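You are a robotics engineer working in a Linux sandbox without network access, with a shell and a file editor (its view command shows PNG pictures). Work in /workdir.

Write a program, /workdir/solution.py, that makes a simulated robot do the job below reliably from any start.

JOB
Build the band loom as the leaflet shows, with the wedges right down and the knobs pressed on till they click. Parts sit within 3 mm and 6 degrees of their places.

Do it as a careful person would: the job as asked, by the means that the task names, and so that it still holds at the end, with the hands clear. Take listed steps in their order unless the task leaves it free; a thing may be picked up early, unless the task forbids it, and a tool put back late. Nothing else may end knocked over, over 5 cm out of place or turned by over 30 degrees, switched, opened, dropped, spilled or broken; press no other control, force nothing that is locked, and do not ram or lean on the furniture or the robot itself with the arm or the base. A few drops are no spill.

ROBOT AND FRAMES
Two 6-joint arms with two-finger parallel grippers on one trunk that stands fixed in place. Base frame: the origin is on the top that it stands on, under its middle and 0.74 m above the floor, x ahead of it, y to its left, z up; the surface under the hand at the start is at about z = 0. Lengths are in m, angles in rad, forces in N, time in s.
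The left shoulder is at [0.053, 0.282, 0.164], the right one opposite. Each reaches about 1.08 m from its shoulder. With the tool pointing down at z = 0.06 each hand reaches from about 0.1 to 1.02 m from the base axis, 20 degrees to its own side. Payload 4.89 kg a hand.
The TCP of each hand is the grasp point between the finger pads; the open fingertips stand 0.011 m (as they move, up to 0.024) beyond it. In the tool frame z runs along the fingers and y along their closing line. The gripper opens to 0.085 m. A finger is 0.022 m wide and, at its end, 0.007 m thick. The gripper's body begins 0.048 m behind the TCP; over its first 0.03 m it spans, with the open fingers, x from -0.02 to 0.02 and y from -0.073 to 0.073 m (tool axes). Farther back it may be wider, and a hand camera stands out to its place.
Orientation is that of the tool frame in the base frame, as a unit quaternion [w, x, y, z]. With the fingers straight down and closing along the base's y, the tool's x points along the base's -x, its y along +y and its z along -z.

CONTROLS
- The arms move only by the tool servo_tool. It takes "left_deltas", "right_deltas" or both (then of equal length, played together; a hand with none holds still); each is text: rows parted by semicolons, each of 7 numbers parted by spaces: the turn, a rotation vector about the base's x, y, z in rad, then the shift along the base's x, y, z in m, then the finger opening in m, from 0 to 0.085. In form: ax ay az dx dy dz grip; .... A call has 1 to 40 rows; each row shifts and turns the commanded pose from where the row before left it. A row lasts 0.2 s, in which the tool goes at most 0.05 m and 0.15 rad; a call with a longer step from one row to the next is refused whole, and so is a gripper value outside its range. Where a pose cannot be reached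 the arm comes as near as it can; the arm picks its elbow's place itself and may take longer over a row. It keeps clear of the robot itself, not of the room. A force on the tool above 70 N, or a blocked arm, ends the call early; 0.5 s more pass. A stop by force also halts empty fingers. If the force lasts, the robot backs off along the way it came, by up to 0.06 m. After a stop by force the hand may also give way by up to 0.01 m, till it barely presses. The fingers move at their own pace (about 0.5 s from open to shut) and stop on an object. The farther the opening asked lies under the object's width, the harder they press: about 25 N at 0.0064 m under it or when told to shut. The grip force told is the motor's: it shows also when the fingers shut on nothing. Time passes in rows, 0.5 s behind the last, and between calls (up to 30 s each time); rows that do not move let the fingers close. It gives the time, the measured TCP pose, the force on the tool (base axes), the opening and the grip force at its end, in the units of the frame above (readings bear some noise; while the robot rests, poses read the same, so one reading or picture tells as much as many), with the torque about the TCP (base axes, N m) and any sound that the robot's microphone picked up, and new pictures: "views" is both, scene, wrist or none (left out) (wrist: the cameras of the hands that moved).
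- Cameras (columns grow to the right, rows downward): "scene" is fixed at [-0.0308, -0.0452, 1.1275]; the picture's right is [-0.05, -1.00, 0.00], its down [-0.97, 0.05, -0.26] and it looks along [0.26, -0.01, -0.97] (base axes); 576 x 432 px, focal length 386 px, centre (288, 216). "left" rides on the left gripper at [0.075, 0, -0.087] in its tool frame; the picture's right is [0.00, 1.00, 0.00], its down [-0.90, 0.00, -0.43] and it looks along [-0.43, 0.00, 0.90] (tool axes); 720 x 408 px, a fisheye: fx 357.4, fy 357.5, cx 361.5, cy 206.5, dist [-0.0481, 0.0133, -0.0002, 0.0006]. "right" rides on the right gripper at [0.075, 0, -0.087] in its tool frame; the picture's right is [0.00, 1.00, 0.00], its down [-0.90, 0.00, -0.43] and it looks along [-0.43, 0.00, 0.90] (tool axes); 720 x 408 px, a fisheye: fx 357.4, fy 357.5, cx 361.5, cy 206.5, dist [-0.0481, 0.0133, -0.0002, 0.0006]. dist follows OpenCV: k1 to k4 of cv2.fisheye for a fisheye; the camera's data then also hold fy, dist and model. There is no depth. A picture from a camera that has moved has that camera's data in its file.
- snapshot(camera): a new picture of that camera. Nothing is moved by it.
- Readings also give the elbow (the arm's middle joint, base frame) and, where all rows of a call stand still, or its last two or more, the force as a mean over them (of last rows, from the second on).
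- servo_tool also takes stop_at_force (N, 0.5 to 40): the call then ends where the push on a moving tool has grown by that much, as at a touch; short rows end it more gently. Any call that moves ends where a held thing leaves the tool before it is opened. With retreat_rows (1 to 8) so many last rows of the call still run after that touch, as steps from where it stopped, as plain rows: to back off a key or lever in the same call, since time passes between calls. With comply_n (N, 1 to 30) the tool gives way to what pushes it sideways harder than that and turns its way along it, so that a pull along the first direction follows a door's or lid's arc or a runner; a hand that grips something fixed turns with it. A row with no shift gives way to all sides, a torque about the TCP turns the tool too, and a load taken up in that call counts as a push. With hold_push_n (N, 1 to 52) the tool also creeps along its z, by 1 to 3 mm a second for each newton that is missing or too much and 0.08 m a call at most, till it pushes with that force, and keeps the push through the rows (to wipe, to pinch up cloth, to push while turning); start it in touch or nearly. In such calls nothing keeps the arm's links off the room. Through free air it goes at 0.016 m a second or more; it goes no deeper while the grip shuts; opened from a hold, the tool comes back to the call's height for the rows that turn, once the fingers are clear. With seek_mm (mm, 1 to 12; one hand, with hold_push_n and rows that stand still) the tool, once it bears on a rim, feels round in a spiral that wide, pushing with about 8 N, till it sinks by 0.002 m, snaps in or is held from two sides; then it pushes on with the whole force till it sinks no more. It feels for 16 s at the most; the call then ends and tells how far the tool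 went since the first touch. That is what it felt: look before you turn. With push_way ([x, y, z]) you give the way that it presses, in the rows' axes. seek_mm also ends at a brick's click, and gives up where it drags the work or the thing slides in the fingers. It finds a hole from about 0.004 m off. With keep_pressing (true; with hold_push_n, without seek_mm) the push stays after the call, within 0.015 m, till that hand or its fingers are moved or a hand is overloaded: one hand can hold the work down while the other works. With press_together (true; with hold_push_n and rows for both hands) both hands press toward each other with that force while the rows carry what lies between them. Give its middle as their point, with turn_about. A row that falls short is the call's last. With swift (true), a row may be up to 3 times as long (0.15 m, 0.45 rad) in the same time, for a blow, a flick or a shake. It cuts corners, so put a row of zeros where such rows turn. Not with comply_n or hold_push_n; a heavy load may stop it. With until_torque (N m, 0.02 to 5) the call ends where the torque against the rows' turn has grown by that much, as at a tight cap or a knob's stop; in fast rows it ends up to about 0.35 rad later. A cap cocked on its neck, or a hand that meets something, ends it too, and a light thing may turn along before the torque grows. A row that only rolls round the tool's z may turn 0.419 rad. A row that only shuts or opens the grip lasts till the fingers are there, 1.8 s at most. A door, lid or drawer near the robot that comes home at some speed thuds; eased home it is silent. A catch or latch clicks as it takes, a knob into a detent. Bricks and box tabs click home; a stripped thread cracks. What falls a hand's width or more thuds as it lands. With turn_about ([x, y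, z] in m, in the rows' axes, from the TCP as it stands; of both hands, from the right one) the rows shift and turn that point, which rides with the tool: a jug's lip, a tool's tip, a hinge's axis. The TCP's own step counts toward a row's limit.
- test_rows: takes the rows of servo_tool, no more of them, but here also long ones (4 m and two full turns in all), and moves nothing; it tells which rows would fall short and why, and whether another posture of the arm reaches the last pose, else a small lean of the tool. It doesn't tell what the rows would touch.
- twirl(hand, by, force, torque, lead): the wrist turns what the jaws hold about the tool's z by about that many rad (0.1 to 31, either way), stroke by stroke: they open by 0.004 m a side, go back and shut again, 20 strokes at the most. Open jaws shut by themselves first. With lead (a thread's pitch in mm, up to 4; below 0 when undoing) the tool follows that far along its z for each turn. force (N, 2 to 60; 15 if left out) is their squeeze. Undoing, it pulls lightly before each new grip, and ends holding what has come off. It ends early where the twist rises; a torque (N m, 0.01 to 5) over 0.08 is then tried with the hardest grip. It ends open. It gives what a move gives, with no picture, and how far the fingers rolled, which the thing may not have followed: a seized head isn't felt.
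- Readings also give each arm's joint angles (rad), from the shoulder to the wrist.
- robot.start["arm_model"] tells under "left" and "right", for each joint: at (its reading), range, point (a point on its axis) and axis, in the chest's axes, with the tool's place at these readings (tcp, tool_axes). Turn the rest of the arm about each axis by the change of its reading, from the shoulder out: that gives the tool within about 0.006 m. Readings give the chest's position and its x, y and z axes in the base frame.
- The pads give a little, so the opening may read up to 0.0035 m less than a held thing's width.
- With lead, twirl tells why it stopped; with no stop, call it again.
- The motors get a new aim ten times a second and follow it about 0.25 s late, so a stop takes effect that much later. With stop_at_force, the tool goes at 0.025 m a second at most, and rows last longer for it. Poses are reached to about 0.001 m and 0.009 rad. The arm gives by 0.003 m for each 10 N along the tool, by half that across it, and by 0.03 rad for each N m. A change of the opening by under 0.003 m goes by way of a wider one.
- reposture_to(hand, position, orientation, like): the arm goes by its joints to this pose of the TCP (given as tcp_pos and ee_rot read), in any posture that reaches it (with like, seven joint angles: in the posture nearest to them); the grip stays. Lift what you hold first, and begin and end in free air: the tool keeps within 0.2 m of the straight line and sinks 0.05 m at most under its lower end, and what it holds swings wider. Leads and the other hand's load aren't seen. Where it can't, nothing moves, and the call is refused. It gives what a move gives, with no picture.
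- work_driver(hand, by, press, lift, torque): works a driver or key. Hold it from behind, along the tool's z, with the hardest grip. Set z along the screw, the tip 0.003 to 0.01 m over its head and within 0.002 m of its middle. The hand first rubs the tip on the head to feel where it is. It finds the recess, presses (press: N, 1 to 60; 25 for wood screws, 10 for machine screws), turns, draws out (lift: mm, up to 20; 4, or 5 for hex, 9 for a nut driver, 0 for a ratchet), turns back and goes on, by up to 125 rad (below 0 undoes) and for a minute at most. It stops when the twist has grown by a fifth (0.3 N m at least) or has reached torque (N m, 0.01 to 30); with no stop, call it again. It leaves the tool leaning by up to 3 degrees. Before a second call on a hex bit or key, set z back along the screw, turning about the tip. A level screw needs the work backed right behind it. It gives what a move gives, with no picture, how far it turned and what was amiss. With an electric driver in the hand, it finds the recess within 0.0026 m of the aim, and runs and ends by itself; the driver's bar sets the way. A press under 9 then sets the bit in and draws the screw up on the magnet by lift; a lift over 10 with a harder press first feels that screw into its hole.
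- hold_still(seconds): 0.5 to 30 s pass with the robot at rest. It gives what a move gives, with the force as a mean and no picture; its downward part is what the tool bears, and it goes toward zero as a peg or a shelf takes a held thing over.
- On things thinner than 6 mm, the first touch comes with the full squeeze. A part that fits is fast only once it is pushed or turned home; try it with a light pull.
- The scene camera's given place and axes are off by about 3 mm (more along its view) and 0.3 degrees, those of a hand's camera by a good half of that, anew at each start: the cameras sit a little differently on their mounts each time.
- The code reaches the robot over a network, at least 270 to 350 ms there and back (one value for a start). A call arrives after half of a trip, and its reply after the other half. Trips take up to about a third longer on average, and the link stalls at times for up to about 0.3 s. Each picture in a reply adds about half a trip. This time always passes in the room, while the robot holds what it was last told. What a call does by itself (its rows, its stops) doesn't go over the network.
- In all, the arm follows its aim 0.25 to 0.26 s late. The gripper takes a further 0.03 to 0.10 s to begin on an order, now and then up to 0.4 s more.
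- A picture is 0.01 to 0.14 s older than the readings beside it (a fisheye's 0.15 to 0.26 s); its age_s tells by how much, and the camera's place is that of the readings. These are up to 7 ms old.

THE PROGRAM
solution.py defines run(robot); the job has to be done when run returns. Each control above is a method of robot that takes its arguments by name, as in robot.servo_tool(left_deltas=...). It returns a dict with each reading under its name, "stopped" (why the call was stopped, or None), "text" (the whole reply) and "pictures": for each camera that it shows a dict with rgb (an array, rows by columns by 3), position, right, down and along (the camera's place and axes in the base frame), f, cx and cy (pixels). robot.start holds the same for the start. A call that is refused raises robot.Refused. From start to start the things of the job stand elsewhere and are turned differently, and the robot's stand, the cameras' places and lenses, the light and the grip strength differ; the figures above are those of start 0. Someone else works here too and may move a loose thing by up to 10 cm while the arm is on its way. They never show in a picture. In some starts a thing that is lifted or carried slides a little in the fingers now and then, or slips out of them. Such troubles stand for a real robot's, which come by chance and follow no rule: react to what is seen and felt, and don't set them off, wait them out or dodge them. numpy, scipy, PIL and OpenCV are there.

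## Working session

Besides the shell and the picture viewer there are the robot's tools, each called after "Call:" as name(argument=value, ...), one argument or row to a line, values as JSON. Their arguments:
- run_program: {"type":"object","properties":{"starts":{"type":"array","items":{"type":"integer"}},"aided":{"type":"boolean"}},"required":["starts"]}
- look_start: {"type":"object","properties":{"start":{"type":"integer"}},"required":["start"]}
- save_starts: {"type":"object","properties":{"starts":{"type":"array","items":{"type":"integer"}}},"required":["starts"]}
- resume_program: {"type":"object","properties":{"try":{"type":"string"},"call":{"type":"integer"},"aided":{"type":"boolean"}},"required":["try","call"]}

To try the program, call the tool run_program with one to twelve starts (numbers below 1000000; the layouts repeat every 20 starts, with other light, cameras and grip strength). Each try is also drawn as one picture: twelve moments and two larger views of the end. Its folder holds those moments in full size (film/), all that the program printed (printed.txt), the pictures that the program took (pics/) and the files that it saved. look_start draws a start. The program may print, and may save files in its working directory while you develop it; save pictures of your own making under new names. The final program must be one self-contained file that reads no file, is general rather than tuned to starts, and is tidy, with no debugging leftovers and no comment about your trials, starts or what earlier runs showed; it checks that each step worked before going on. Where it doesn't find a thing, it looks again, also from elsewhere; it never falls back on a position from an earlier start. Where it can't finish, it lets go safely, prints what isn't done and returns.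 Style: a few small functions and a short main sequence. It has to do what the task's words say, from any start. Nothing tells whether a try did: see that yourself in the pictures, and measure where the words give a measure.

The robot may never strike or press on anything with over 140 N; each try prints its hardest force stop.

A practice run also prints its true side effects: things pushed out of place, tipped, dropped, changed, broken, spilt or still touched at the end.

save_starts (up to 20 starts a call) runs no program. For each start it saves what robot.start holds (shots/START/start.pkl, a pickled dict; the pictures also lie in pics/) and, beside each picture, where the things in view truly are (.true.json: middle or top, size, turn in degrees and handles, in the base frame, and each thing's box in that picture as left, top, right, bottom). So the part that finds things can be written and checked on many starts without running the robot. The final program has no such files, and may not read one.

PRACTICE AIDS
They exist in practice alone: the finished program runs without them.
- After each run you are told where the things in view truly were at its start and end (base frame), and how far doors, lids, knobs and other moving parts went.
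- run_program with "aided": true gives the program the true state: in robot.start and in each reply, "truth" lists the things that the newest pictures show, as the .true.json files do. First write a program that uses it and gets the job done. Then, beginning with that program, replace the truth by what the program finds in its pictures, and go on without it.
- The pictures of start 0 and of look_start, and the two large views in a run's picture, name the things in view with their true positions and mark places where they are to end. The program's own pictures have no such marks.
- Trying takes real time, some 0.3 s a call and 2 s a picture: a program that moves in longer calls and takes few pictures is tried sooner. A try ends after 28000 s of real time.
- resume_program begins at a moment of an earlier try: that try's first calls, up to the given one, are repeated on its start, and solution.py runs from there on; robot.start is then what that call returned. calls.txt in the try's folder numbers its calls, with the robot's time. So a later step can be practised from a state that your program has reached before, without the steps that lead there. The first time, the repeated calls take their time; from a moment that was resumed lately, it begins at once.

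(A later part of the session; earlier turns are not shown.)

```bash
cd /workdir; cat src/j_job.py
```

```text
# ---------------------------------------------------------------- handling a part

WIGGLES = np.array([0, 2.2, -2.2]) * MM
MEETINGS = {hand: pose(0.33, 0, 0.17, roll=45 * DEG * side) for hand, side in HANDS.items()}  # where it passes a part on


def attend(bench, thing):
    """Makes the thing the one in work. The hands don't go for what has not been seen."""
    bench.focus = thing
    if not thing.seen:
        raise Trouble(f'the {NAMES[thing.shape]} is not to be seen')


def approach(bench, thing, way, freedom=None):
    """Brings the arm before its grasp of the thing, looks whether that is there, and aims anew."""
    arm, grasp = bench.arm, bench.arm.grasp
    arm.opening = grasp.opening
    bench.travel(pose(*-HOVER * way) @ thing.pose @ grasp.tool)
    if not bench.refit(thing, [arm.view()], freedom=freedom):
        raise Trouble(f'the {NAMES[thing.shape]} is not where it was')
    arm.follow([pose(*-0.8 * HOVER * way) @ thing.pose @ grasp.tool])


def take(bench, thing, way, freedom=None):
    """Goes to the thing along the way and grips it with the arm's grasp."""
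    arm, name = bench.arm, NAMES[thing.shape]
    bench.failures.append(thing.pose @ arm.grasp.tool)  # till it has worked
    approach(bench, thing, way, freedom)
    if arm.push(0.8 * HOVER * way, 5 * MM) > 4.5 * MM:
        raise Trouble(f'the fingers met something on their way to the {name}')
    arm.grip(0)
    if abs(arm.width - arm.grasp.width + 1 * MM) > 4 * MM:
        raise Trouble(f'the grip missed the {name}')
    bench.failures.pop()
    arm.hold(thing)


def pick(bench, thing, plan):
    """Takes the thing from above as planned."""
    attend(bench, thing)
    if not np.isfinite(plan.cost):
        raise Trouble(f'there is no way to move the {NAMES[thing.shape]}')
    thing.pose = thing.pose @ plan.source_turn
    bench.use(plan.hand).grasp = plan.grasp
    take(bench, thing, -UP)
    if thing in bench.loose():
        draw_out(bench)


def draw_out(bench):
    """Draws the held part back out of a place that it is partly in, or from under what hangs over it."""
    arm, thing, base = bench.arm, bench.arm.held, bench.base.pose
    for place in bench.free_places():
        back = (place.entry - inv(base) @ thing.pose)[:3, 3]
        if place.shape is thing.shape and 0 < -back @ place.way < 0.05 and norm(np.cross(back, place.way)) < 6 * MM:
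            return arm.follow([pose(*base[:3, :3] @ place.way * (back @ place.way)) @ arm.tool], 0.005)
    points, terrain = apply(thing.pose, thing.shape.edges[:, :3]), Terrain(0, bench.solids(thing))
    points[:, 2] = points[:, 2].max()
    shifts = lattice((-0.04, -0.04, 0), (0.04, 0.04, 0), 5 * MM)
    covered = terrain.lifts(points + shifts[:, None])[:, :2] > 8 * MM
    if terrain.lifts(points)[0] > 8 * MM:
        arm.push(shifts[np.argmin(covered.sum(1) + norm(shifts, axis=1))], 3 * MM)


def goes_home(arm, home, way, overshoot, shifts=(), short=5.5 * MM):
    """Pushes the held part along the way, wiggling it by the shifts while it stops short; tells whether it got home."""
    def arrives(force):
        depth = (home - arm.held.pose)[:3, 3] @ way + overshoot
        return arm.push(way * depth, 2 * MM, force) < overshoot + short

    return arrives(5) or any(arm.wiggle(shift) or arrives(13) for shift in shifts)


def set_down(bench, T, shifts=(), short=12 * MM):
    """Carries the held thing to T, lowers it till it touches and lets go."""
    arm, thing = bench.arm, bench.arm.held
    bench.travel(raised(T @ inv(arm.offset), 28 * MM))
    if not goes_home(arm, T, -UP, 3 * MM, shifts, short):
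        raise Trouble(f'the {NAMES[thing.shape]} met something on its way down')
    arm.release()
    thing.pose = T


def spot_for(bench, thing, choices, first):
    """A free spot outside the building's room, from where the thing can go on to its place."""
    shape, terrain = thing.shape, bench.terrain(thing)
    reserved = [(BASE, T) for T in drag_path(bench.base.pose, [bench.site])[0]] + [(SITE, bench.site)]
    onward = [costs_into(place, bench.site[None], terrain)[0] for place in bench.free_places() if place.shape is shape]
    return free_spot(shape, choices, first, np.min(onward, 0), thing.pose[:3, 3], bench.terrain(thing, also=reserved))


def lay_down(bench):
    """Sets what the hand holds down on a free spot."""
    arm, thing = bench.arm, bench.arm.held
    spot = spot_for(bench, thing, [arm.grasp], [[0 if hand == arm.hand else np.inf] for hand in HANDS])
    plan = plan_move(thing.shape, spot, [spot], bench.terrain(thing), [arm.grasp], [arm.hand])
    set_down(bench, spot @ plan.target_turn)


def stand_up(bench, thing, plan, meeting):
    """Picks a toppled part up by an end, passes it to the other hand, and sets it down the right way."""
    pick(bench, thing, plan)
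    giver, taker = bench.arm, bench.arms[OTHER[plan.hand]]
    bench.travel(meeting @ plan.target_turn @ inv(giver.offset))
    choices = GRASPS[WEDGE][-4:] if thing.shape is WEDGE else GRASPS[thing.shape][:2]
    second = plan_move(thing.shape, thing.pose, [thing.pose], bench.terrain(thing), choices, [taker.hand])
    bench.arm, taker.grasp, thing.pose = taker, second.grasp, thing.pose @ second.source_turn
    try:
        take(bench, thing, -thing.pose[:3, 2], ([1, 1, 3], [2, 2, 1]))
    finally:
        leaving = giver if taker.held else taker
        bench.arm = leaving
        leaving.release(-1.6 * leaving.tool[:3, 2])
        bench.use(OTHER[leaving.hand])
    taker.source = None
    lay_down(bench)


def nudge(bench, thing):
    """Presses on the thing with shut fingers and slides it to where they have room to grip it."""
    shape, terrain = thing.shape, bench.terrain(thing)
    slide = best_slide(shape, thing.pose, terrain)
    tops = apply(thing.pose, shape.core[shape.colour][:12])
    tops[:, 2] = heights_of([(shape, thing.pose)])[tuple(cells_of(tops).T)]
    plan, top = min(((plan_move(BASE, pose(*top), [slide @ pose(*top)], terrain, PRESSES), top) for top in tops),
                    key=lambda option: option[0].cost + 30 * norm(option[1] - tops.mean(0)))
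    if not np.isfinite(plan.cost):
        raise Trouble(f'there is no way to move the {NAMES[shape]}')
    arm = bench.use(plan.hand)
    arm.grasp = plan.grasp._replace(tool=inv(thing.pose) @ pose(*top) @ plan.grasp.tool)
    approach(bench, thing, -UP)
    if arm.push(-(0.8 * HOVER + 8 * MM) * UP, 2 * MM, 3) > 16 * MM:
        raise Trouble(f'the fingers met something on their way to the {NAMES[shape]}')
    arm.send(arm.twists([slide @ arm.aim], 4 * MM), hold_push_n=3, push_way=[0, 0, -1])
    arm.release()
    thing.pose, thing.seen = slide @ thing.pose, False
    bench.look_again(thing, thing.pose)


def put_aside(bench, thing):
    """Moves the thing to a free spot where it can be taken well."""
    attend(bench, thing)
    shape, terrain, thing.moves = thing.shape, bench.terrain(thing), thing.moves + 1
    if thing.moves > 8:
        raise Trouble(f'no good spot was found for the {NAMES[shape]}')
    for choices, limit in (GRASPS[shape], 8), (GRASPS[shape] + SPARES[shape], np.inf):
        first = costs_at(shape, choices, thing.pose[None], terrain)[0]
        if first.min() < limit:
            spot = spot_for(bench, thing, choices, first)
            plan = plan_move(shape, thing.pose, [spot], terrain, choices)
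            pick(bench, thing, plan)
            return set_down(bench, spot @ plan.target_turn)
    plans = [plan_move(shape, thing.pose, [MEETINGS[hand]], terrain, TOPPLED[shape], [hand])
             for hand in HANDS if shape in TOPPLED]
    for plan in sorted(plans, key=lambda plan: plan.cost):
        if np.isfinite(plan.cost):
            return stand_up(bench, thing, plan, MEETINGS[plan.hand])
    nudge(bench, thing)


def in_the_way(bench, shape, places):
    """The loose parts that stand where the shape would at one of the places."""
    return [thing for thing in bench.loose() if overlaps(thing.shape, thing.pose, shape, np.array(places)).any()]


def drag(bench, path):
    """Drags the base along as much of the path as one grasp allows."""
    base, terrain = bench.base, bench.terrain(bench.base)
    plan = plan_move(BASE, base.pose, path, terrain)
    if not np.isfinite(plan.cost) and len(path) > 2:
        return drag(bench, path[:-1])
    pick(bench, base, plan)
    bench.arm.follow(list(path @ plan.grasp.tool), 0.008)
    bench.arm.release()
    base.pose = path[-1]
    if not bench.refit(base, [bench.arm.view()]):
        raise Trouble('the base did not follow the hand')


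def make_room(bench):
    """Drags the base to where the loom can be built, if it isn't there, and clears its way first."""
    base, loose = bench.base, bench.all(SIDE) + bench.all(KNOB)
    bench.site = choose_site(base.pose, [(thing.shape, thing.pose) for thing in loose], bench.solids(),
                             bench.terrain(base, *loose))
    for _ in range(3):
        shift, angle = deviation(BASE, base.pose, bench.site)
        if norm(shift) > 8 * MM or angle > 4 * DEG:
            path = drag_path(base.pose, [bench.site])[0]
            for thing in in_the_way(bench, BASE, path):
                put_aside(bench, thing)
            drag(bench, path)
    bench.has_room = True


# ---------------------------------------------------------------- putting a part in its place

PROBES = np.array([(0, 0), (0, 0), (1, 0), (-1, 0), (0, 1), (0, -1), (2, 0), (-2, 0), (0, 2), (0, -2)]) * MM


def look_in_hand(bench, view):
    """Measures how the held thing sits between the fingers."""
    arm, thing = bench.arm, bench.arm.held
    freedom = freedom_of([0.5, 2, 0.5], [1.5, 0.4, 2.5], arm.tool, thing.pose[:3, 3] - arm.tool[:3, 3])
    found = fit(thing.shape, thing.pose, [view], bench.solids(thing), freedom)
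    if found.quality > FAIR_FIT:
        thing.pose, arm.offset = found.pose, inv(arm.tool) @ found.pose


def loom_frame(bench, place, view):
    """Where the base is according to the parts that carry the place, as the view shows them."""
    if not bench.refit(bench.base, [view]):
        raise Trouble('the loom is not where it was')
    if place.shape in (SIDE, WEDGE):
        return bench.base.pose
    y, notches = place.home[1, 3], []
    for side in sorted(bench.all(SIDE), key=lambda side: side.place.home[0, 3]):
        found = fit(SIDE, side.pose, [view], bench.solids(side), freedom_of([0, 0, 0.2], [0.6, 0.4, 0], side.pose))
        notches.append(apply(found.pose if found.quality > GOOD_FIT else side.pose, np.array([[y, 0, 0]]))[0])
    a, b = notches
    return pose(*(a + b)[:2] / 2, 0, np.arctan2(*(b - a)[1::-1])) @ pose(y=-y)


def stand_on_table(arm):
    """Lowers the held side till its foot lies flat on the table, which tells how it sits in the hand."""
    if arm.push(-14 * MM * UP, 2 * MM) < 1.5 * MM:
        raise Trouble('the side did not meet the table')
    arm.offset = inv(arm.tool) @ pose(*arm.held.pose[:2, 3], 0, heading(arm.held.pose))


def catches(bench, place, way):
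    """Starts the held part on its tenons or stub. A miss meets no force, for the loom is light, but shifts it."""
    before = bench.base.pose @ place.home
    bench.arm.push(way * place.lead, 2 * MM)
    seen = bench.refit(bench.base, [bench.arm.view()])
    return seen and (bench.base.pose @ place.home - before)[:3, 3] @ way < place.lead / 3.5


def goes_in(bench, frame, place, turn, probe):
    """Sets the held part in from the place's entry, off its middle by the probe; tells whether it went home."""
    arm, way = bench.arm, frame[:3, :3] @ place.way
    entry = pose(*probe[0] * frame[:3, 1] + probe[1] * np.cross(way, frame[:3, 1])) @ frame @ place.entry @ turn
    if place.shape is SIDE:
        arm.bring(raised(entry, 8 * MM))
        stand_on_table(arm)
    else:
        arm.bring(entry)
    if not place.lead or catches(bench, place, way):
        if goes_home(arm, bench.base.pose @ place.home, way, place.overshoot, () if place.lead else WIGGLES):
            return True
    arm.bring(entry)
    return False


def insert(bench, place, turn):
    """Sets the held part in; if it doesn't go at once, looks anew and feels round."""
    arm = bench.arm
    for tries, probe in enumerate(PROBES if place.lead else PROBES[:3]):
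        view = arm.view()
        arm.offset, arm.held.pose = arm.first_offset, arm.tool @ arm.first_offset
        if tries % 2 or place.shape is KNOB:
            look_in_hand(bench, view)
        if goes_in(bench, loom_frame(bench, place, view), place, turn, probe):
            return
    raise Trouble(f'the {NAMES[place.shape]} does not go in')


def sits(bench, thing, place, views):
    """Whether the views show the thing in the place; one view alone tells less exactly."""
    alone = len(views) == 1
    thing.place, thing.pose = None, bench.base.pose @ place.home
    freedom = [0.7 if alone else 2] * 3, (2, 2, 1 if alone else 2)
    return bench.refit(thing, views, freedom=freedom) and bench.seat(thing, place, alone * 1)


def choose_move(bench, places):
    """The best loose part for one of the places, that place, the plan, and what must be moved first."""
    shape, base, options = places[0].shape, bench.base.pose, []
    for thing, place in itertools.product([thing for thing in bench.loose() if thing.shape is shape], places):
        targets = [base @ place.hover, base @ place.home]
        blockers = [other for other in in_the_way(bench, shape, targets) if other is not thing and shape is SIDE]
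        plan = plan_move(shape, thing.pose, targets, bench.terrain(thing, *blockers))
        cost = (min(plan.cost, 50) + 10 * len(blockers) + 10 * norm((thing.pose - targets[0])[:3, 3])
                + (plan.hand != bench.arm.hand) + 200 * (not thing.seen) - 100 * (thing is bench.focus))
        options.append((cost, thing, place, plan, blockers))
    _, thing, place, plan, blockers = min(options, key=lambda option: option[0])
    if shape is SIDE:
        blockers += [other for other in in_the_way(bench, SITE, [base]) if other.shape is KNOB and other.moves < 2]
    return thing, place, plan, blockers + [thing] * int(plan.cost > 12 + 10 * thing.moves)


def mount(bench, places):
    """Puts a loose part in one of the places, or first moves one from where it hinders or is hard to take."""
    bench.site = bench.base.pose
    thing, place, plan, to_move = choose_move(bench, places)
    if to_move:
        return put_aside(bench, to_move[0])
    pick(bench, thing, plan)
    thing.clicked = False
    bench.travel(bench.base.pose @ place.hover @ plan.target_turn @ inv(bench.arm.offset))
    insert(bench, place, plan.target_turn)
    bench.arm.release()
    view = bench.arm.view()
    if not (bench.refit(bench.base, [view]) and sits(bench, thing, place, [view])):
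        raise Trouble(f'the {NAMES[thing.shape]} does not sit in its place')


def click_knob(bench, knob):
    """Pinches the knob against the side till it clicks."""
    bench.focus, pinches = knob, PINCHES[np.sign(knob.place.home[1, 3])]
    costs = grasp_costs(pinches, TURNS[BASE], bench.base.pose[None], bench.terrain(knob, *bench.all(BEAM)))
    costs = costs[0, :, :, 0] + [[hand != bench.arm.hand] for hand in HANDS]
    if not np.isfinite(costs.min()):
        raise Trouble('there is no way to pinch the knob')
    h, g = np.unravel_index(costs.argmin(), costs.shape)
    arm = bench.use(list(HANDS)[h])
    arm.grasp, arm.opening = pinches[g], pinches[g].opening
    bench.travel(raised(bench.base.pose @ arm.grasp.tool, HOVER))
    if arm.push(-HOVER * UP, 5 * MM) > 4.5 * MM:
        raise Trouble('the fingers met something on their way to the knob')
    heard = any('snap' in reply['text'] for reply in (arm.grip(0), arm.send(STILL * 3)))
    knob.clicked = heard or abs(arm.width - arm.grasp.width) < 1 * MM
    arm.release()
    bench.refit(bench.base, [arm.view()])
    if not knob.clicked:
        raise Trouble('the knob did not click')


# ---------------------------------------------------------------- the job

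MAX_TROUBLES = 16


def inspect(bench):
    """Looks at the loom from three sides; a part that doesn't sit counts as loose again."""
    views = bench.look_around(bench.base.pose[:3, 3], 0.3, 3)
    if not (views and bench.refit(bench.base, views)):
        raise Trouble('the loom is not where it was')
    for thing in bench.mounted():
        if not sits(bench, thing, thing.place, views):
            bench.focus = thing
            raise Trouble(f'the {NAMES[thing.shape]} does not sit in its place')


def centre(bench, thing):
    """Slides a mounted part along the loom to the middle of its play, if there is room; a knob takes its beam along."""
    plan = plan_move(thing.shape, thing.pose, [thing.pose], bench.terrain(thing), HANDLES[thing.shape])
    if np.isfinite(plan.cost):
        pick(bench, thing, plan)
        bench.arm.follow([pose(*-thing.shift * bench.base.pose[:3, 0]) @ bench.arm.tool])
        bench.arm.release()


def true_up(bench):
    """Inspects the loom and centres the parts that have play, till all sit right."""
    for limit in (1.4 * MM, 2 * MM, 2.8 * MM):
        inspect(bench)
        askew = [thing for thing in bench.mounted() if thing.shape in HANDLES and abs(thing.shift) > limit]
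        if not askew:
            return
        for thing in askew:
            centre(bench, thing)
    raise Trouble('a part does not stay in the middle of its place')


def free_hand(bench):
    """Puts what the hand holds back where it came from or, if that failed before, on a free spot."""
    arm = bench.arm
    if arm.held in bench.loose():
        draw_out(bench)
        source, arm.source, arm.offset = arm.source, None, arm.first_offset
        lay_down(bench) if source is None else set_down(bench, source, WIGGLES, 5.5 * MM)
    elif arm.grasp:
        arm.release()


def take_stock(bench):
    """Finds out where things are after a trouble."""
    free_hand(bench)
    thing = bench.focus
    thing.seen = bool(thing.place)
    bench.look_again(thing, thing.pose)
    if not thing.seen and thing.guess is not None:
        bench.look_again(thing, thing.guess)
    if not (thing.seen and bench.base.seen):
        bench.locate(Volume(sum(bench.survey(0.03).values(), [])), [bench.base] + bench.loose())
    for thing, place in itertools.product(bench.loose(), bench.free_places()):
        if thing.seen and thing.shape is place.shape:
            bench.seat(thing, place)
    bench.has_room = bool(bench.mounted())


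def build(bench):
    """Does what is left of the leaflet's steps, in their order."""
    if not bench.has_room:
        make_room(bench)
    while True:
        for knob in bench.all(KNOB):
            if knob.place and not knob.clicked:
                click_knob(bench, knob)
        free = bench.free_places()
        if not free:
            return true_up(bench)
        mount(bench, [place for place in free if place.shape is free[0].shape])


def attempt(bench, *steps):
    """Takes the steps; tells whether all of them worked."""
    try:
        for step in steps:
            step(bench)
    except (Trouble, bench.robot.Refused) as trouble:
        print(f'Trouble: {trouble}.')
        return False
    return True


def run(robot):
    bench = Bench(robot)
    done = any(attempt(bench, take_stock if bench.explored else Bench.explore, build) for _ in range(MAX_TROUBLES))
    if not attempt(bench, free_hand):
        attempt(bench, lambda bench: bench.arm.release())
    attempt(bench, Bench.park)
    missing = [f'{NAMES[place.shape]} not in place' for place in bench.free_places()]
    missing += ['knob not clicked' for knob in bench.all(KNOB) if knob.place and not knob.clicked]
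    print('The loom is built.' if done else f'Not done: {", ".join(missing) or "the last check"}.')
```

```bash
cd /workdir; cat src/h_arm.py src/i_bench.py src/e_search.py src/d_fit.py
```

```text
# ---------------------------------------------------------------- moving an arm

STILL = [np.zeros(6)]


class Arm:
    """One arm with its readings, the pose that it was last sent to (aim), its camera and what it holds."""

    def __init__(self, robot, hand):
        self.robot, self.hand = robot, hand
        self.correction, self.opening = np.eye(4), 0.085
        self.held = self.grasp = self.offset = self.first_offset = self.source = None
        self.read(robot.start)
        self.aim, self.mount = self.tool, inv(self.tool) @ camera_pose(robot.start['pictures'][hand])

    def read(self, reply):
        self.tool = pose(*reply[self.hand + '_tcp_pos'])
        self.tool[:3, :3] = Rotation.from_quat(np.roll(reply[self.hand + '_ee_rot'], -1)).as_matrix()
        self.width = reply[self.hand + '_width']

    def is_at(self, goal, distance, angle):
        error = twist_between(self.tool, goal)
        return norm(error[3:]) < distance and norm(error[:3]) < angle

    def send(self, twists, **options):
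        """Plays the rows, and checks that what was held is still in the hand."""
        rows = '; '.join(' '.join(f'{number:.6f}' for number in [*twist, self.opening]) for twist in twists)
        reply = self.robot.servo_tool(**{self.hand + '_deltas': rows}, **options)
        self.read(reply)
        self.aim = reduce(moved, twists, self.aim)
        if reply['stopped'] or not self.is_at(self.aim, 4 * MM, 1.5 * DEG):
            self.aim = self.tool
        if self.held:
            self.held.pose = self.tool @ self.offset
            if self.width < self.grasp.width - 5 * MM:
                thing, self.held = self.held, None
                raise Trouble(f'the {NAMES[thing.shape]} slipped out of the hand')
        return reply

    def twists(self, path, step):
        """Rows along the path, of at most the step in length."""
        rows = []
        for a, b in zip([self.aim, *path], path):
            twist = twist_between(a, b)
            count = int(max(norm(twist[3:]) / step, norm(twist[:3]) / 0.14)) + 1
            rows += [twist / count] * count
        return rows

    def follow(self, path, step=0.04):
        rows = self.twists(path, step) + STILL * 2
        for first in range(0, len(rows), 38):
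            stopped = self.send(rows[first:first + 38])['stopped']
            if stopped:
                raise Trouble(f'the {self.hand} arm was stopped: {stopped}')
        if not self.is_at(path[-1], 8 * MM, 3 * DEG):
            raise OutOfReach(f'the {self.hand} arm fell short')
        self.aim = moved(self.aim, 0.4 * twist_between(self.aim, self.tool))

    def bring(self, T):
        """Brings the held thing to a pose close by."""
        self.follow([T @ inv(self.offset)], 0.01)

    def push(self, shift, step, force=6):
        """Shifts the tool till it meets the force; gives the distance that was left."""
        goal = pose(*shift) @ self.aim
        self.send(self.twists([goal], max(step, norm(shift) / 39)), stop_at_force=force)
        return (goal[:3, 3] - self.tool[:3, 3]) @ unit(shift)

    def wiggle(self, shift):
        """Presses the held thing lightly down and, shifted lengthwise, swings its one end and then the other."""
        frame = pose(*self.held.pose[:3, 3], heading(self.held.pose))
        swing = np.interp(np.arange(18), [-1, 3.5, 12.5, 17], [0, 1, -1, 0]) * 1.4 * DEG
        path = [frame @ pose(shift + end, yaw=turn) @ pose(-end) @ inv(frame) @ self.aim
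                for end in (-72 * MM, 72 * MM) for turn in swing]
        self.send(self.twists(path + [self.aim], 0.01), hold_push_n=4, push_way=[0, 0, -1])
        self.aim = self.tool

    def hold(self, thing):
        """Notes how the gripped thing sits: the fingers have centred it, the rest is as the tool came."""
        x, _, z, _ = (inv(self.tool) @ thing.pose @ self.grasp.tool)[:, 3]
        self.held, self.source = thing, thing.pose
        self.offset = self.first_offset = pose(x, 0, z) @ inv(self.grasp.tool)

    def grip(self, opening):
        self.opening = opening
        return self.send(STILL)

    def release(self, away=UP):
        """Lets go and draws clear."""
        opening, self.held, self.grasp = self.grasp.opening, None, None
        self.grip(opening)
        self.follow([pose(*HOVER * away) @ self.tool], 0.02)

    def view(self):
        picture = self.robot.snapshot(camera=self.hand)['pictures'][self.hand]
        return View(picture, self.hand, self.tool, self.width, self.correction)


# ---------------------------------------------------------------- what is known of the table, and looking at it

INVENTORY = [BASE, KNOB, KNOB, SHUTTLE, WEDGE, WEDGE, WEDGE, WEDGE, SIDE, SIDE, RACK, HEDDLE, BEAM, BEAM, CRADLE]
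SURVEY = {'left': [(0.47, 0.33), (0.31, 0.3), (0.47, 0.16), (0.24, 0.14), (0.36, 0.02)],  # the camera's x and y
          'right': [(0.47, -0.58), (0.31, -0.58), (0.47, -0.32), (0.25, -0.22), (0.24, -0.08), (0.47, -0.08)]}
LOOKOUT = (0.47, -0.3)  # from where the right hand looks for the wall
PLAY = {BEAM: (7, 4, 4), KNOB: (9, 3, 3), HEDDLE: (5, 3, 3), SHUTTLE: (8, 3, 3)}  # mm about a seat; others have 3


class Thing:
    """A part or holder: its pose, whether that was seen, else a guess; the place that it fills, and its shift there."""

    def __init__(self, shape):
        self.shape, self.pose, self.guess, self.place, self.shift = shape, None, None, None, 0.0
        self.seen, self.clicked, self.moves = False, False, 0


def levelled(shape, T):
    """A round part's pose with its z turned upward about its axis."""
    if shape not in (BEAM, KNOB) or abs(T[2, 0]) > 0.95:
        return T
    return T @ pose(roll=np.arctan2(-T[2, 1], T[2, 2]))


def deviation(shape, T, home):
    """How far the shape at T is from home: the shift in home's axes, and the angle."""
    angles = [norm(twist_between(home, one)[:3]) for one in levelled(shape, T) @ turns_of(shape)]
    return apply(inv(home) @ T, shape.middle[None])[0] - shape.middle, min(angles)


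class Bench:
    """The two arms and the things on the table."""

    def __init__(self, robot):
        self.robot, self.arms = robot, {hand: Arm(robot, hand) for hand in HANDS}
        self.arm = self.arms['right']
        self.things = [Thing(shape) for shape in INVENTORY]
        self.base = self.focus = self.things[0]  # the focus is the thing in work
        self.site, self.explored, self.has_room, self.wall, self.failures = None, False, False, -np.inf, []
        self.fixed, self.clutter = np.zeros((2, *CELLS), np.float32)

    def all(self, shape):
        return [thing for thing in self.things if thing.shape is shape and thing.pose is not None]

    def loose(self):
        return [thing for thing in self.things if thing.shape in STANDS and not thing.place]

    def mounted(self):
        return [thing for thing in self.things if thing.place]

    def free_places(self):
        return [place for place in sum(STEPS, []) if place not in [thing.place for thing in self.things]]

    def seat(self, thing, place, slack=0.0):
        """Notes the thing as being in the place if its pose says so; tells whether it does."""
        home = self.base.pose @ place.home
        shift, angle = deviation(thing.shape, thing.pose, home)
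        if norm(shift / np.add(PLAY.get(thing.shape, 3), slack)) < 1 * MM and angle < 6 * DEG:
            thing.place, thing.pose, thing.shift = place, home, shift[0]
        return thing.place is place

    def move(self, thing, T):
        """Notes a thing's new pose; the mounted parts go along with the base."""
        thing.pose = T
        for part in self.mounted() if thing is self.base else ():
            part.pose = T @ part.place.home

    def model(self, thing):
        """The shape to look for, and the things that it is made of: the base counts with the mounted parts."""
        if thing is self.base:
            return loom_with(tuple(part.place for part in self.mounted())), [thing] + self.mounted()
        return thing.shape, [thing]

    def solids(self, *without):
        return [(thing.shape, thing.pose) for thing in self.things if thing.pose is not None and thing not in without]

    def terrain(self, *without, also=()):
        ground = np.maximum(self.fixed, self.clutter)
        return Terrain(ground, self.solids(*without) + list(also), self.wall, self.failures)

    def use(self, hand):
        """The arm of that hand, with the other one parked."""
        if self.arm.hand != hand:
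            self.park()
            self.arm = self.arms[hand]
        return self.arm

    def park(self):
        self.travel(parked(self.arm.hand))

    def travel(self, goal):
        arm = self.arm
        hull = hand_hull(arm.grasp.width if arm.held else arm.opening)
        if arm.held:
            hull = np.vstack([hull, apply(arm.offset, arm.held.shape.outline)])
        path = route(arm.hand, arm.tool, goal, hull, self.terrain(arm.held), arm.held and arm.held.shape)
        arm.follow(path, 0.03 if arm.held else 0.045)

    def view_from(self, hand, tool):
        """A view from the tool pose, or from as near to it as the arm gets."""
        self.use(hand).opening = 0.085
        with suppress(OutOfReach):
            self.travel(tool)
        return self.arm.view()

    def view_over(self, hand, spot):
        """A view from high over the spot, or from as near to it as the wall allows; near the robot it looks back."""
        cameras = [pose(x, y, 0.49, yaw, 1.5 * (0.47 - x))
                   for x, y in np.linspace(spot, LOOKOUT, 8) for yaw in (0, 0.25, -0.25)]
        tools = cameras @ pose(yaw=-np.pi / 2, roll=np.pi) @ inv(self.arms[hand].mount)
        free = ease(hand, tools, self.terrain()) > 0.1
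        return self.view_from(hand, tools[free.argmax() if free.any() else -1])

    def survey(self, scatter=0.0):
        """Views that cover the table, by hand."""
        return {hand: [self.view_over(hand, spot + RANDOM.uniform(0, scatter, 2)) for spot in SURVEY[hand]]
                for hand in sorted(HANDS, key=lambda hand: hand != self.arm.hand)}

    def viewpoints(self, hand, point, distance, count):
        """Tool poses that turn the camera on the point from different sides, and the share of sides in reach."""
        aim = apply(self.arms[hand].mount, distance * UP[None])[0]
        numbers = np.c_[np.tile(point, (200, 1)), RANDOM.uniform([-np.pi, -10 * DEG, 0], [np.pi, 20 * DEG, 0], (200, 3))]
        tools = poses(numbers) @ DOWN @ pose(*-aim)
        tools = tools[strain(hand, tools, 0.085, self.terrain()) < 2.5]
        order = np.argsort(links_of(hand, tools)[1])
        chosen = order[(np.linspace(0.1, 0.9, count) * len(order)).astype(int)] if len(order) else order
        return tools[chosen], len(order) / 200

    def look_around(self, point, distance, count):
        options = {hand: self.viewpoints(hand, point, distance, count) for hand in HANDS}
        hand = max(HANDS, key=lambda hand: options[hand][1] + 0.3 * (hand == self.arm.hand))
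        return [self.view_from(hand, tool) for tool in options[hand][0]]

    def refit(self, thing, views, least=FAIR_FIT, freedom=None):
        """Fits the thing near where it is believed to be; tells whether it is there."""
        shape, members = self.model(thing)
        found = fit(shape, thing.pose, views, self.solids(*members), freedom_of(*freedom or LOOSENESS.get(shape, FLAT)))
        if found.quality > least:
            self.move(thing, found.pose)
        return found.quality > least

    def hints(self, thing):
        """Poses that the things found so far suggest for the thing."""
        hints = [T for T in (thing.pose, thing.guess) if T is not None]
        if thing.shape is BEAM:
            hints += [beam.pose @ pose(y=y * MM) for beam in self.all(BEAM) if beam.seen for y in (-55, 55)]
        if thing.shape is CRADLE:
            hints += [pose(*beam.pose[:2, 3], 0, heading(beam.pose)) for beam in self.all(BEAM)]
        return hints + [self.base.pose @ place.home for place in self.free_places() if place.shape is thing.shape]

    def locate(self, volume, things):
        """Checks the things against the views, and searches for those that aren't where they were."""
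        for thing in things:
            thing.seen = thing.seen and self.refit(thing, volume.nearest(thing.pose), GOOD_FIT)
        for thing in self.things:
            if (self.base if thing.place else thing).seen:
                volume.erase(thing.shape, thing.pose)
        for thing in things:
            if not thing.seen:
                shape, members = self.model(thing)
                others = [(other.shape, other.pose) for other in self.things if other.seen and other not in members]
                found = search(shape, volume, others, self.hints(thing), thing.pose)
                thing.seen, thing.guess = found.quality > GOOD_FIT, found.pose
                if thing.seen or thing.pose is None:
                    self.move(thing, levelled(shape, found.pose))
                    volume.erase(shape, thing.pose)
        self.clutter *= grown(heights_of(self.solids()), 25 * MM) == 0

    def look_again(self, thing, T):
        """Looks round a pose of the thing from close by; locates it, and the base and loose things near there."""
        point = apply(T, thing.shape.middle[None])[0] * [1, 1, 0]
        views = self.look_around(point, 0.28, 4)
        near = [other for other in self.things if not other.place and (other is thing or norm(
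            (apply(other.pose, other.shape.outline) - point)[:, :2], axis=1).min() < 0.11)]
        if views:
            self.locate(Volume(views), sorted(near, key=lambda other: (other is not self.base, other is not thing)))

    def map_ground(self, views):
        """Notes what else there is: the leaflets, the robot's feet, the wall, and anything unknown as a block."""
        x, y, _ = np.moveaxis(FLOOR, -1, 0)
        self.fixed = leaflet_heights(views, self.wall)
        self.fixed[(np.hypot(x, y) < 0.05) | (np.hypot(x - 0.06, np.abs(y) - 0.42) < 0.08) | (y < self.wall)] = 0.1
        known = (grown(self.fixed, 16 * MM) > 0) | (grown(heights_of(self.solids()), 25 * MM) > 0)
        unknown = cv2.morphologyEx(np.float32(~bare_table(views) & ~known), cv2.MORPH_OPEN, np.ones((4, 4)))
        self.clutter = 0.125 * cv2.morphologyEx(unknown, cv2.MORPH_CLOSE, np.ones((15, 15))) * ~known

    def set_cameras(self, views):
        """Finds the base in the views (by hand), adds close views of it, and sets the cameras right on it."""
        def find_base():
            return search(BASE, Volume(sum(views.values(), []), 8 * MM), [])

        found = find_base()
        self.base.pose, self.fixed = found.pose, np.minimum(self.fixed, np.float32(0.1))
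        for hand in sorted(HANDS, key=lambda hand: hand != self.arm.hand):
            tools, _ = self.viewpoints(hand, self.base.pose[:3, 3], 0.27, 3)
            views[hand] += [self.view_from(hand, tool) for tool in tools]
        self.base.pose, corrections = calibrate((found if found.quality > GOOD_FIT else find_base()).pose, views)
< truncated lines 296-303 >
...gether with the wedges and the heddle that stand in it."""
        rack = search(FULL_RACK, volume, self.solids()).pose
        for shape, T in RACK_PARTS:
            thing = next(thing for thing in self.things if thing.shape is shape and not thing.seen)
            thing.pose, thing.seen = rack @ T, True

    def explore(self):
        """Finds the wall and everything on the table."""
        self.fixed[:] = 0.29 * (FLOOR[..., 0] > np.where(FLOOR[..., 1] > 0, 0.19, 0.3))  # till it has been seen
        for self.arm in self.arms.values():
            self.park()
        self.wall = find_wall([self.view_over('right', LOOKOUT)])
        views = self.survey()
        self.wall = find_wall(views['right'])
        self.set_cameras(views)
        volume = Volume(sum(views.values(), []))
        self.find_rack(volume)
        self.locate(volume, self.things)
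        self.map_ground(volume.views)
        self.explored = True
        for thing in self.things:
            if not thing.seen:
                self.look_again(thing, thing.pose)


# ---------------------------------------------------------------- finding things anywhere on the table

LOW, HIGH = np.array([0.0, -0.92, -0.005]), np.array([0.64, 0.68, 0.095])  # the space that is searched
GOOD_FIT, FAIR_FIT = 0.38, 0.3
FLAT = (0, 0, 3), (5, 5, 0)  # degrees and mm by which a thing may be off where it was seen or put
LOOSENESS = {WEDGE: ((2, 2, 8), (3, 3, 0))}


class Volume:
    """For each point over the table, how well all the views agree on each colour there."""

    def __init__(self, views, voxel=5 * MM):
        self.views, self.voxel, self.size = views, voxel, np.rint((HIGH - LOW) / voxel).astype(int) + 1
        self.points = (np.indices(self.size).reshape(3, -1).T * voxel + LOW).astype(np.float32)
        total, count = np.zeros((TABLE, len(self.points)), np.float32), np.zeros(len(self.points), np.float32)
        for view in views:
            pixels = view.project(self.points)
            seen = np.flatnonzero(view.shows(pixels))
            for sums, layer in zip(total, view.colours):
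                sums[seen] += sample(np.log(np.float32(layer) / 255 + 0.1), pixels[seen])
            count[seen] += 1
        inner = ((self.points > LOW + voxel / 2) & (self.points < HIGH - voxel / 2)).all(1)
        self.values = (np.exp(total / np.maximum(count, 1)) - 0.1) * np.minimum(count / 2, 1) * inner

    def nearest(self, T):
        """The four views that show the place best."""
        points = T[:3, 3] + lattice([-0.03, -0.03, 0], [0.03, 0.03, 0], 0.03)
        return sorted(self.views, key=lambda view: norm(view.camera[:3, 3] - T[:3, 3])
                      - 0.3 * view.shows(view.project(points)).mean())[:4]

    def mean_at(self, colour, T, points):
        scaled = ((T[:, :3] - np.c_[np.zeros((3, 3)), LOW - self.voxel / 2]) / self.voxel).astype(np.float32)
        index = (scaled.reshape(-1, 4) @ np.c_[points, np.ones(len(points))].T.astype(np.float32)).astype(np.int32)
        x, y, z = (np.clip(index[axis::3], 0, self.size[axis] - 1) for axis in range(3))
        return self.values[colour].take((x * self.size[1] + y) * self.size[2] + z).mean(1)

    def erase(self, shape, T):
        """Takes out what a known thing accounts for."""
        corners = apply(T, lattice(shape.low - 5 * MM, shape.high + 5 * MM, 1))
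        near = np.flatnonzero(inside(self.points, np.array([[corners.min(0), corners.max(0)]], np.float32)))
        self.values[:, near[inside(apply(inv(T), self.points[near]), shape.boxes, 4 * MM)]] = 0

    def match(self, shape, T, every=1):
        """For each pose, how well the colours fill the shape and keep out of the space around it."""
        core = [self.mean_at(colour, T, points[::every]) for colour, points in shape.core.items()]
        return (core[0] + np.mean(core, 0)) / 2 - 0.8 * self.mean_at(shape.colour, T, shape.halo[::every])

    def proposals(self, shape, rest, count, tilt):
        """Likely poses of the shape, lying as the rest (z, pitch, roll) says or propped up by about the tilt."""
        tries, free = (60000, np.ones(6)) if tilt else (12000, np.array([1, 1, 0, 1, 0, 0]))
        lying = pose(0, 0, 0, 0, *rest[1:]) @ pose(*-shape.middle)
        numbers = RANDOM.normal([0, 0, rest[0] - lying[2, 3], 0, 0, 0], [0, 0, 0, 9, tilt, tilt], (tries, 6))
        anchors = apply(poses(numbers) @ lying, RANDOM.choice(shape.core[shape.colour], tries)[:, None])[:, 0]
        weights = self.values[shape.colour].astype(float) ** 4 + 1e-12
        if not tilt:
            weights *= np.abs(self.points[:, 2] - min(np.percentile(anchors[:, 2], 80), 0.08)) < self.voxel
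        cells = self.points[RANDOM.choice(len(weights), tries, p=weights / weights.sum())]
        numbers[:, :3] += (cells - anchors) * free[:3]
        corners = apply(lying, np.array([shape.low, shape.high]))
        starts = distinct(numbers[np.argsort(-self.match(shape, poses(numbers) @ lying, 3))], corners, 20 * MM, 36)
        spread = np.array([8 * MM, 8 * MM, 6 * MM, 0.15, 0.15, 0.15]) * free
        best = climb(lambda rows: self.match(shape, poses(rows) @ lying), starts, spread, 8, 40 if tilt else 16)
        return poses(distinct(best, corners, 10 * MM, count)) @ lying


def distinct(numbers, corners, apart, count):
    """The first rows of poses that put the corners in different places."""
    marks = apply(poses(numbers[:2000]), corners)
    kept, left = [], np.ones(len(marks), bool)
    while left.any() and len(kept) < count:
        kept.append(left.argmax())
        left &= norm(marks - marks[kept[-1]], axis=-1).max(1) > apart
    return numbers[kept]


def ranked_fits(shape, candidates, volume, others, looseness):
    """Fits each candidate to the nearest views; gives the fits by how well they match in edges and colour."""
    fits = [fit(shape, T, volume.nearest(T), others, freedom_of(*looseness, lever=-T[:3, :3] @ shape.middle))
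            for T in candidates]
    match = volume.match(shape, np.array([found.pose for found in fits]))
    quality = np.array([found.quality * ramp(found.count / len(shape.edges), 0.25, 0.1) for found in fits])
    return [fits[index]._replace(quality=quality[index] * ramp(match[index], 0.15, 0.1))
            for index in np.argsort(-match - 2 * quality)]


def likeliest(shape, volume, count, tilt=0):
    """The poses, lying in one of the shape's ways, that match the colours best."""
    rests = STANDS.get(shape, [UPRIGHT]) + RESTS.get(shape, [])
    candidates = np.concatenate([volume.proposals(shape, rest, count, tilt) for rest in rests])
    match = volume.match(shape, candidates)
    candidates = candidates[match >= max(match.max() - 0.2 - tilt, np.sort(match)[-24:][0])]
    if shape is BEAM:  # only its edges tell which end has the stub
        return np.concatenate(candidates[:, None] @ HALF_TURNS)
    return candidates


def search(shape, volume, others, hints=(), lost_at=None):
    """The best fit of the shape: at one of the hints, at rest anywhere, or propped up near where it was lost."""
    untried, fits = copy.copy(volume), []
    untried.values = volume.values.copy()
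    for extra in [hints] + [()] * 4:
        candidates = likeliest(shape, untried, 4)
        fits.append(ranked_fits(shape, [*extra, *candidates], volume, others, LOOSENESS.get(shape, FLAT))[0])
        if fits[-1].quality > GOOD_FIT + 0.1:
            return fits[-1]
        for T in candidates:
            untried.erase(shape, T)
    best = max(fits, key=lambda found: found.quality)
    if shape not in STANDS or lost_at is None:
        return best
    reach = 0.12 + norm(shape.high - shape.low) / 2
    untried.values = volume.values * (norm(volume.points[:, :2] - lost_at[:2, 3], axis=1) < reach)
    rough = ranked_fits(shape, likeliest(shape, untried, 15, 20 * DEG), volume, others, ([8] * 3, [5] * 3))
    propped = ranked_fits(shape, [*hints, *(found.pose for found in rough[:6])], volume, others, ([4] * 3, [3] * 3))[0]
    return propped if propped.quality > best.quality + 0.03 else best


def calibrate(T, views):
    """Corrects where each hand's camera sits, from views (by hand) of the base at about T.
    Gives the base's pose and the corrections."""
    base_freedom, camera_freedom = freedom_of(*FLAT), freedom_of([0.2] * 3, [2] * 3)
    system = []
    for index, seen in enumerate(views.values()):
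        for view in seen:
            alone = fit(BASE, T, [view], [], freedom_of([0.5, 0.5, 1], [4, 4, 3]))
            if alone.quality < FAIR_FIT:
                continue
            rows, contrast = edge_profiles(BASE, alone.pose, view, [], 3)
            offsets, weights = nearest_edges(contrast, 1.0)
            turn, arm = view.camera[:3, :3], T[:3, 3] - view.camera[:3, 3]
            carried = np.block([[turn, np.zeros((3, 3))], [np.cross(turn.T, arm).T, turn]])
            columns = np.zeros((len(rows), 18))
            columns[:, :6] = rows @ base_freedom
            columns[:, 6 + 6 * index:12 + 6 * index] = -rows @ carried @ camera_freedom
            system.append(np.c_[columns, offsets + rows @ twist_between(T, alone.pose), weights / 4])
    if len(system) < 4:
        raise Trouble('the base was not seen well enough to set the cameras')
    system = np.vstack(system)
    step = np.zeros(18)
    for width in (20, 3, 1):
        step += solve(system[:, :18], system[:, 18] - system[:, :18] @ step, system[:, 19], -step, width)
    corrections = [moved(np.eye(4), camera_freedom @ step[6 + 6 * index:12 + 6 * index]) for index in range(2)]
    return moved(T, base_freedom @ step[:6]), dict(zip(views, corrections))



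# ---------------------------------------------------------------- fitting a model's edges to pictures

STEP = 0.5  # pixels between the samples across an edge
Fit = namedtuple('Fit', 'pose quality count')


def visible_edges(shape, T, view, others):
    """Points on the shape's edges that the view can see, and the edges' directions."""
    points = apply(T, shape.edges[:, :3])
    tangents, outward = shape.edges[:, 3:6] @ T[:3, :3].T, shape.edges[:, 6:9] @ T[:3, :3].T
    rays = unit(points - view.camera[:3, 3])
    points += shape.edges[:, 9:] * unit(np.cross(tangents, rays))
    seen = view.sees(points + 0.3 * MM * outward, [(shape, T)] + others)
    seen &= np.abs((rays * tangents).sum(1)) < 0.95
    return points[seen], tangents[seen]


def edge_profiles(shape, T, view, others, reach):
    """For each visible edge point: the pixels that it moves across its edge for a twist of the
    shape, and the picture's contrast along that line, up to reach pixels to either side."""
    points, tangents = visible_edges(shape, T, view, others)
    pixels = view.project(points)
    slopes = (view.project(points[:, None] + 1e-5 * np.eye(3)) - pixels[:, None]) / 1e-5
    along = unit(np.einsum('nk,nkp->np', tangents, slopes))
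    across = along[:, ::-1] * [1, -1]
    gain = np.einsum('nkp,np->nk', slopes, across)
    offsets = np.arange(-reach - STEP, reach + 1.5 * STEP, STEP)
    line = pixels[:, None] + offsets[:, None] * across[:, None]
    values = sum(sample(view.image, line + k * along[:, None]) for k in (-1.5, 0, 1.5)) / 3
    contrast = norm(values[:, 2:] - values[:, :-2], axis=-1) * view.frames(line[:, 1:-1], 1)
    return np.hstack([np.cross(points - T[:3, 3], gain), gain]), contrast


def all_profiles(shape, T, views, others, reach):
    found = [edge_profiles(shape, T, view, others, reach) for view in views]
    return np.vstack([rows for rows, _ in found]), np.vstack([contrast for _, contrast in found])


def nearest_edges(contrast, width):
    """The offset (pixels) and weight of the best edge near the middle of each profile."""
    before, here, after = contrast[:, :-2], contrast[:, 1:-1], contrast[:, 2:]
    offsets = (np.arange(here.shape[1]) - (here.shape[1] - 1) / 2) * STEP
    offsets = offsets + STEP * np.clip((after - before) / np.maximum(4 * here - 2 * before - 2 * after, 1e-6), -1, 1)
    weights = ((here >= before) & (here > after)) * here ** 2 / (here ** 2 + 0.05 ** 2)
    best = np.arange(len(here)), (weights * np.exp(-0.5 * (offsets / width) ** 2)).argmax(1)
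    return offsets[best], weights[best]


def solve(rows, offsets, weights, prior, width):
    """Robust least squares: the step that moves the edge points by their offsets and stays near the prior."""
    step = np.zeros(rows.shape[1])
    for _ in range(4):
        weighted = rows.T * weights / (1 + ((offsets - rows @ step) / width) ** 2) ** 2
        step = np.linalg.solve(weighted @ rows + np.eye(len(step)), weighted @ offsets + prior)
    return step


def rough_fit(shape, T, views, others, freedom):
    """Searches the whole range of the freedom for the place where most edges match."""
    reach = 24
    rows, contrast = all_profiles(shape, T, views, others, reach)
    if len(rows) < 10:
        return np.zeros(freedom.shape[1])
    pick = RANDOM.permutation(len(rows))[:400]
    rows, contrast = rows[pick] @ freedom, contrast[pick]
    strength = contrast / (contrast + 0.08)
    strength = cv2.GaussianBlur(strength, (0, 1), 2.5) - cv2.GaussianBlur(strength, (0, 1), 12)

    def score(steps):
        index = np.clip(np.rint((steps @ rows.T + reach) / STEP).astype(int), 0, strength.shape[1] - 1)
        return strength[np.arange(len(rows)), index].mean(1) - 0.002 * (steps ** 2).sum(1)

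    starts = RANDOM.normal(size=(600, freedom.shape[1])) * np.linspace(0, 1.3, 600)[:, None]
    return climb(score, starts[np.argsort(-score(starts))[:10]], 0.4, rounds=7, tries=16)[0]


def quality_of(matched, directions):
    """The share of matched edge points, with most weight on the level direction in which it is least."""
    share = matched.sum() / (len(matched) + 10)
    turns = np.arange(0, np.pi, np.pi / 12)
    weights = (directions @ [np.cos(turns), np.sin(turns)]) ** 4
    return (share + 2 * ((matched @ weights + 5 * share) / (weights.sum(0) + 5)).min()) / 3


def fit(shape, T, views, others, freedom):
    """The pose near T that matches the views. The columns of freedom are the twists by which it may be off."""
    step = rough_fit(shape, T, views, others, freedom)
    for width in (2.5, 1.5, 1.0):
        rows, contrast = all_profiles(shape, moved(T, freedom @ step), views, others, 5)
        offsets, weights = nearest_edges(contrast, width)
        change = solve(rows @ freedom, offsets, weights / 4, -step, width)
        step = step + change
    matched = weights * np.exp(-0.5 * ((offsets - rows @ freedom @ change) / 0.7) ** 2)
    return Fit(moved(T, freedom @ step), quality_of(matched, unit(rows[:, 3:5])), len(matched))


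def freedom_of(turns, shifts, axes=np.eye(4), lever=np.zeros(3)):
    """Twists of the given sizes (degrees, mm) about and along the axes, for a shape at the lever from the pivot."""
    twists = np.kron(np.eye(2), axes[:3, :3])
    twists[3:, :3] = np.cross(axes[:3, :3].T, lever).T
    return twists * np.r_[np.multiply(turns, DEG), np.multiply(shifts, MM)]
```

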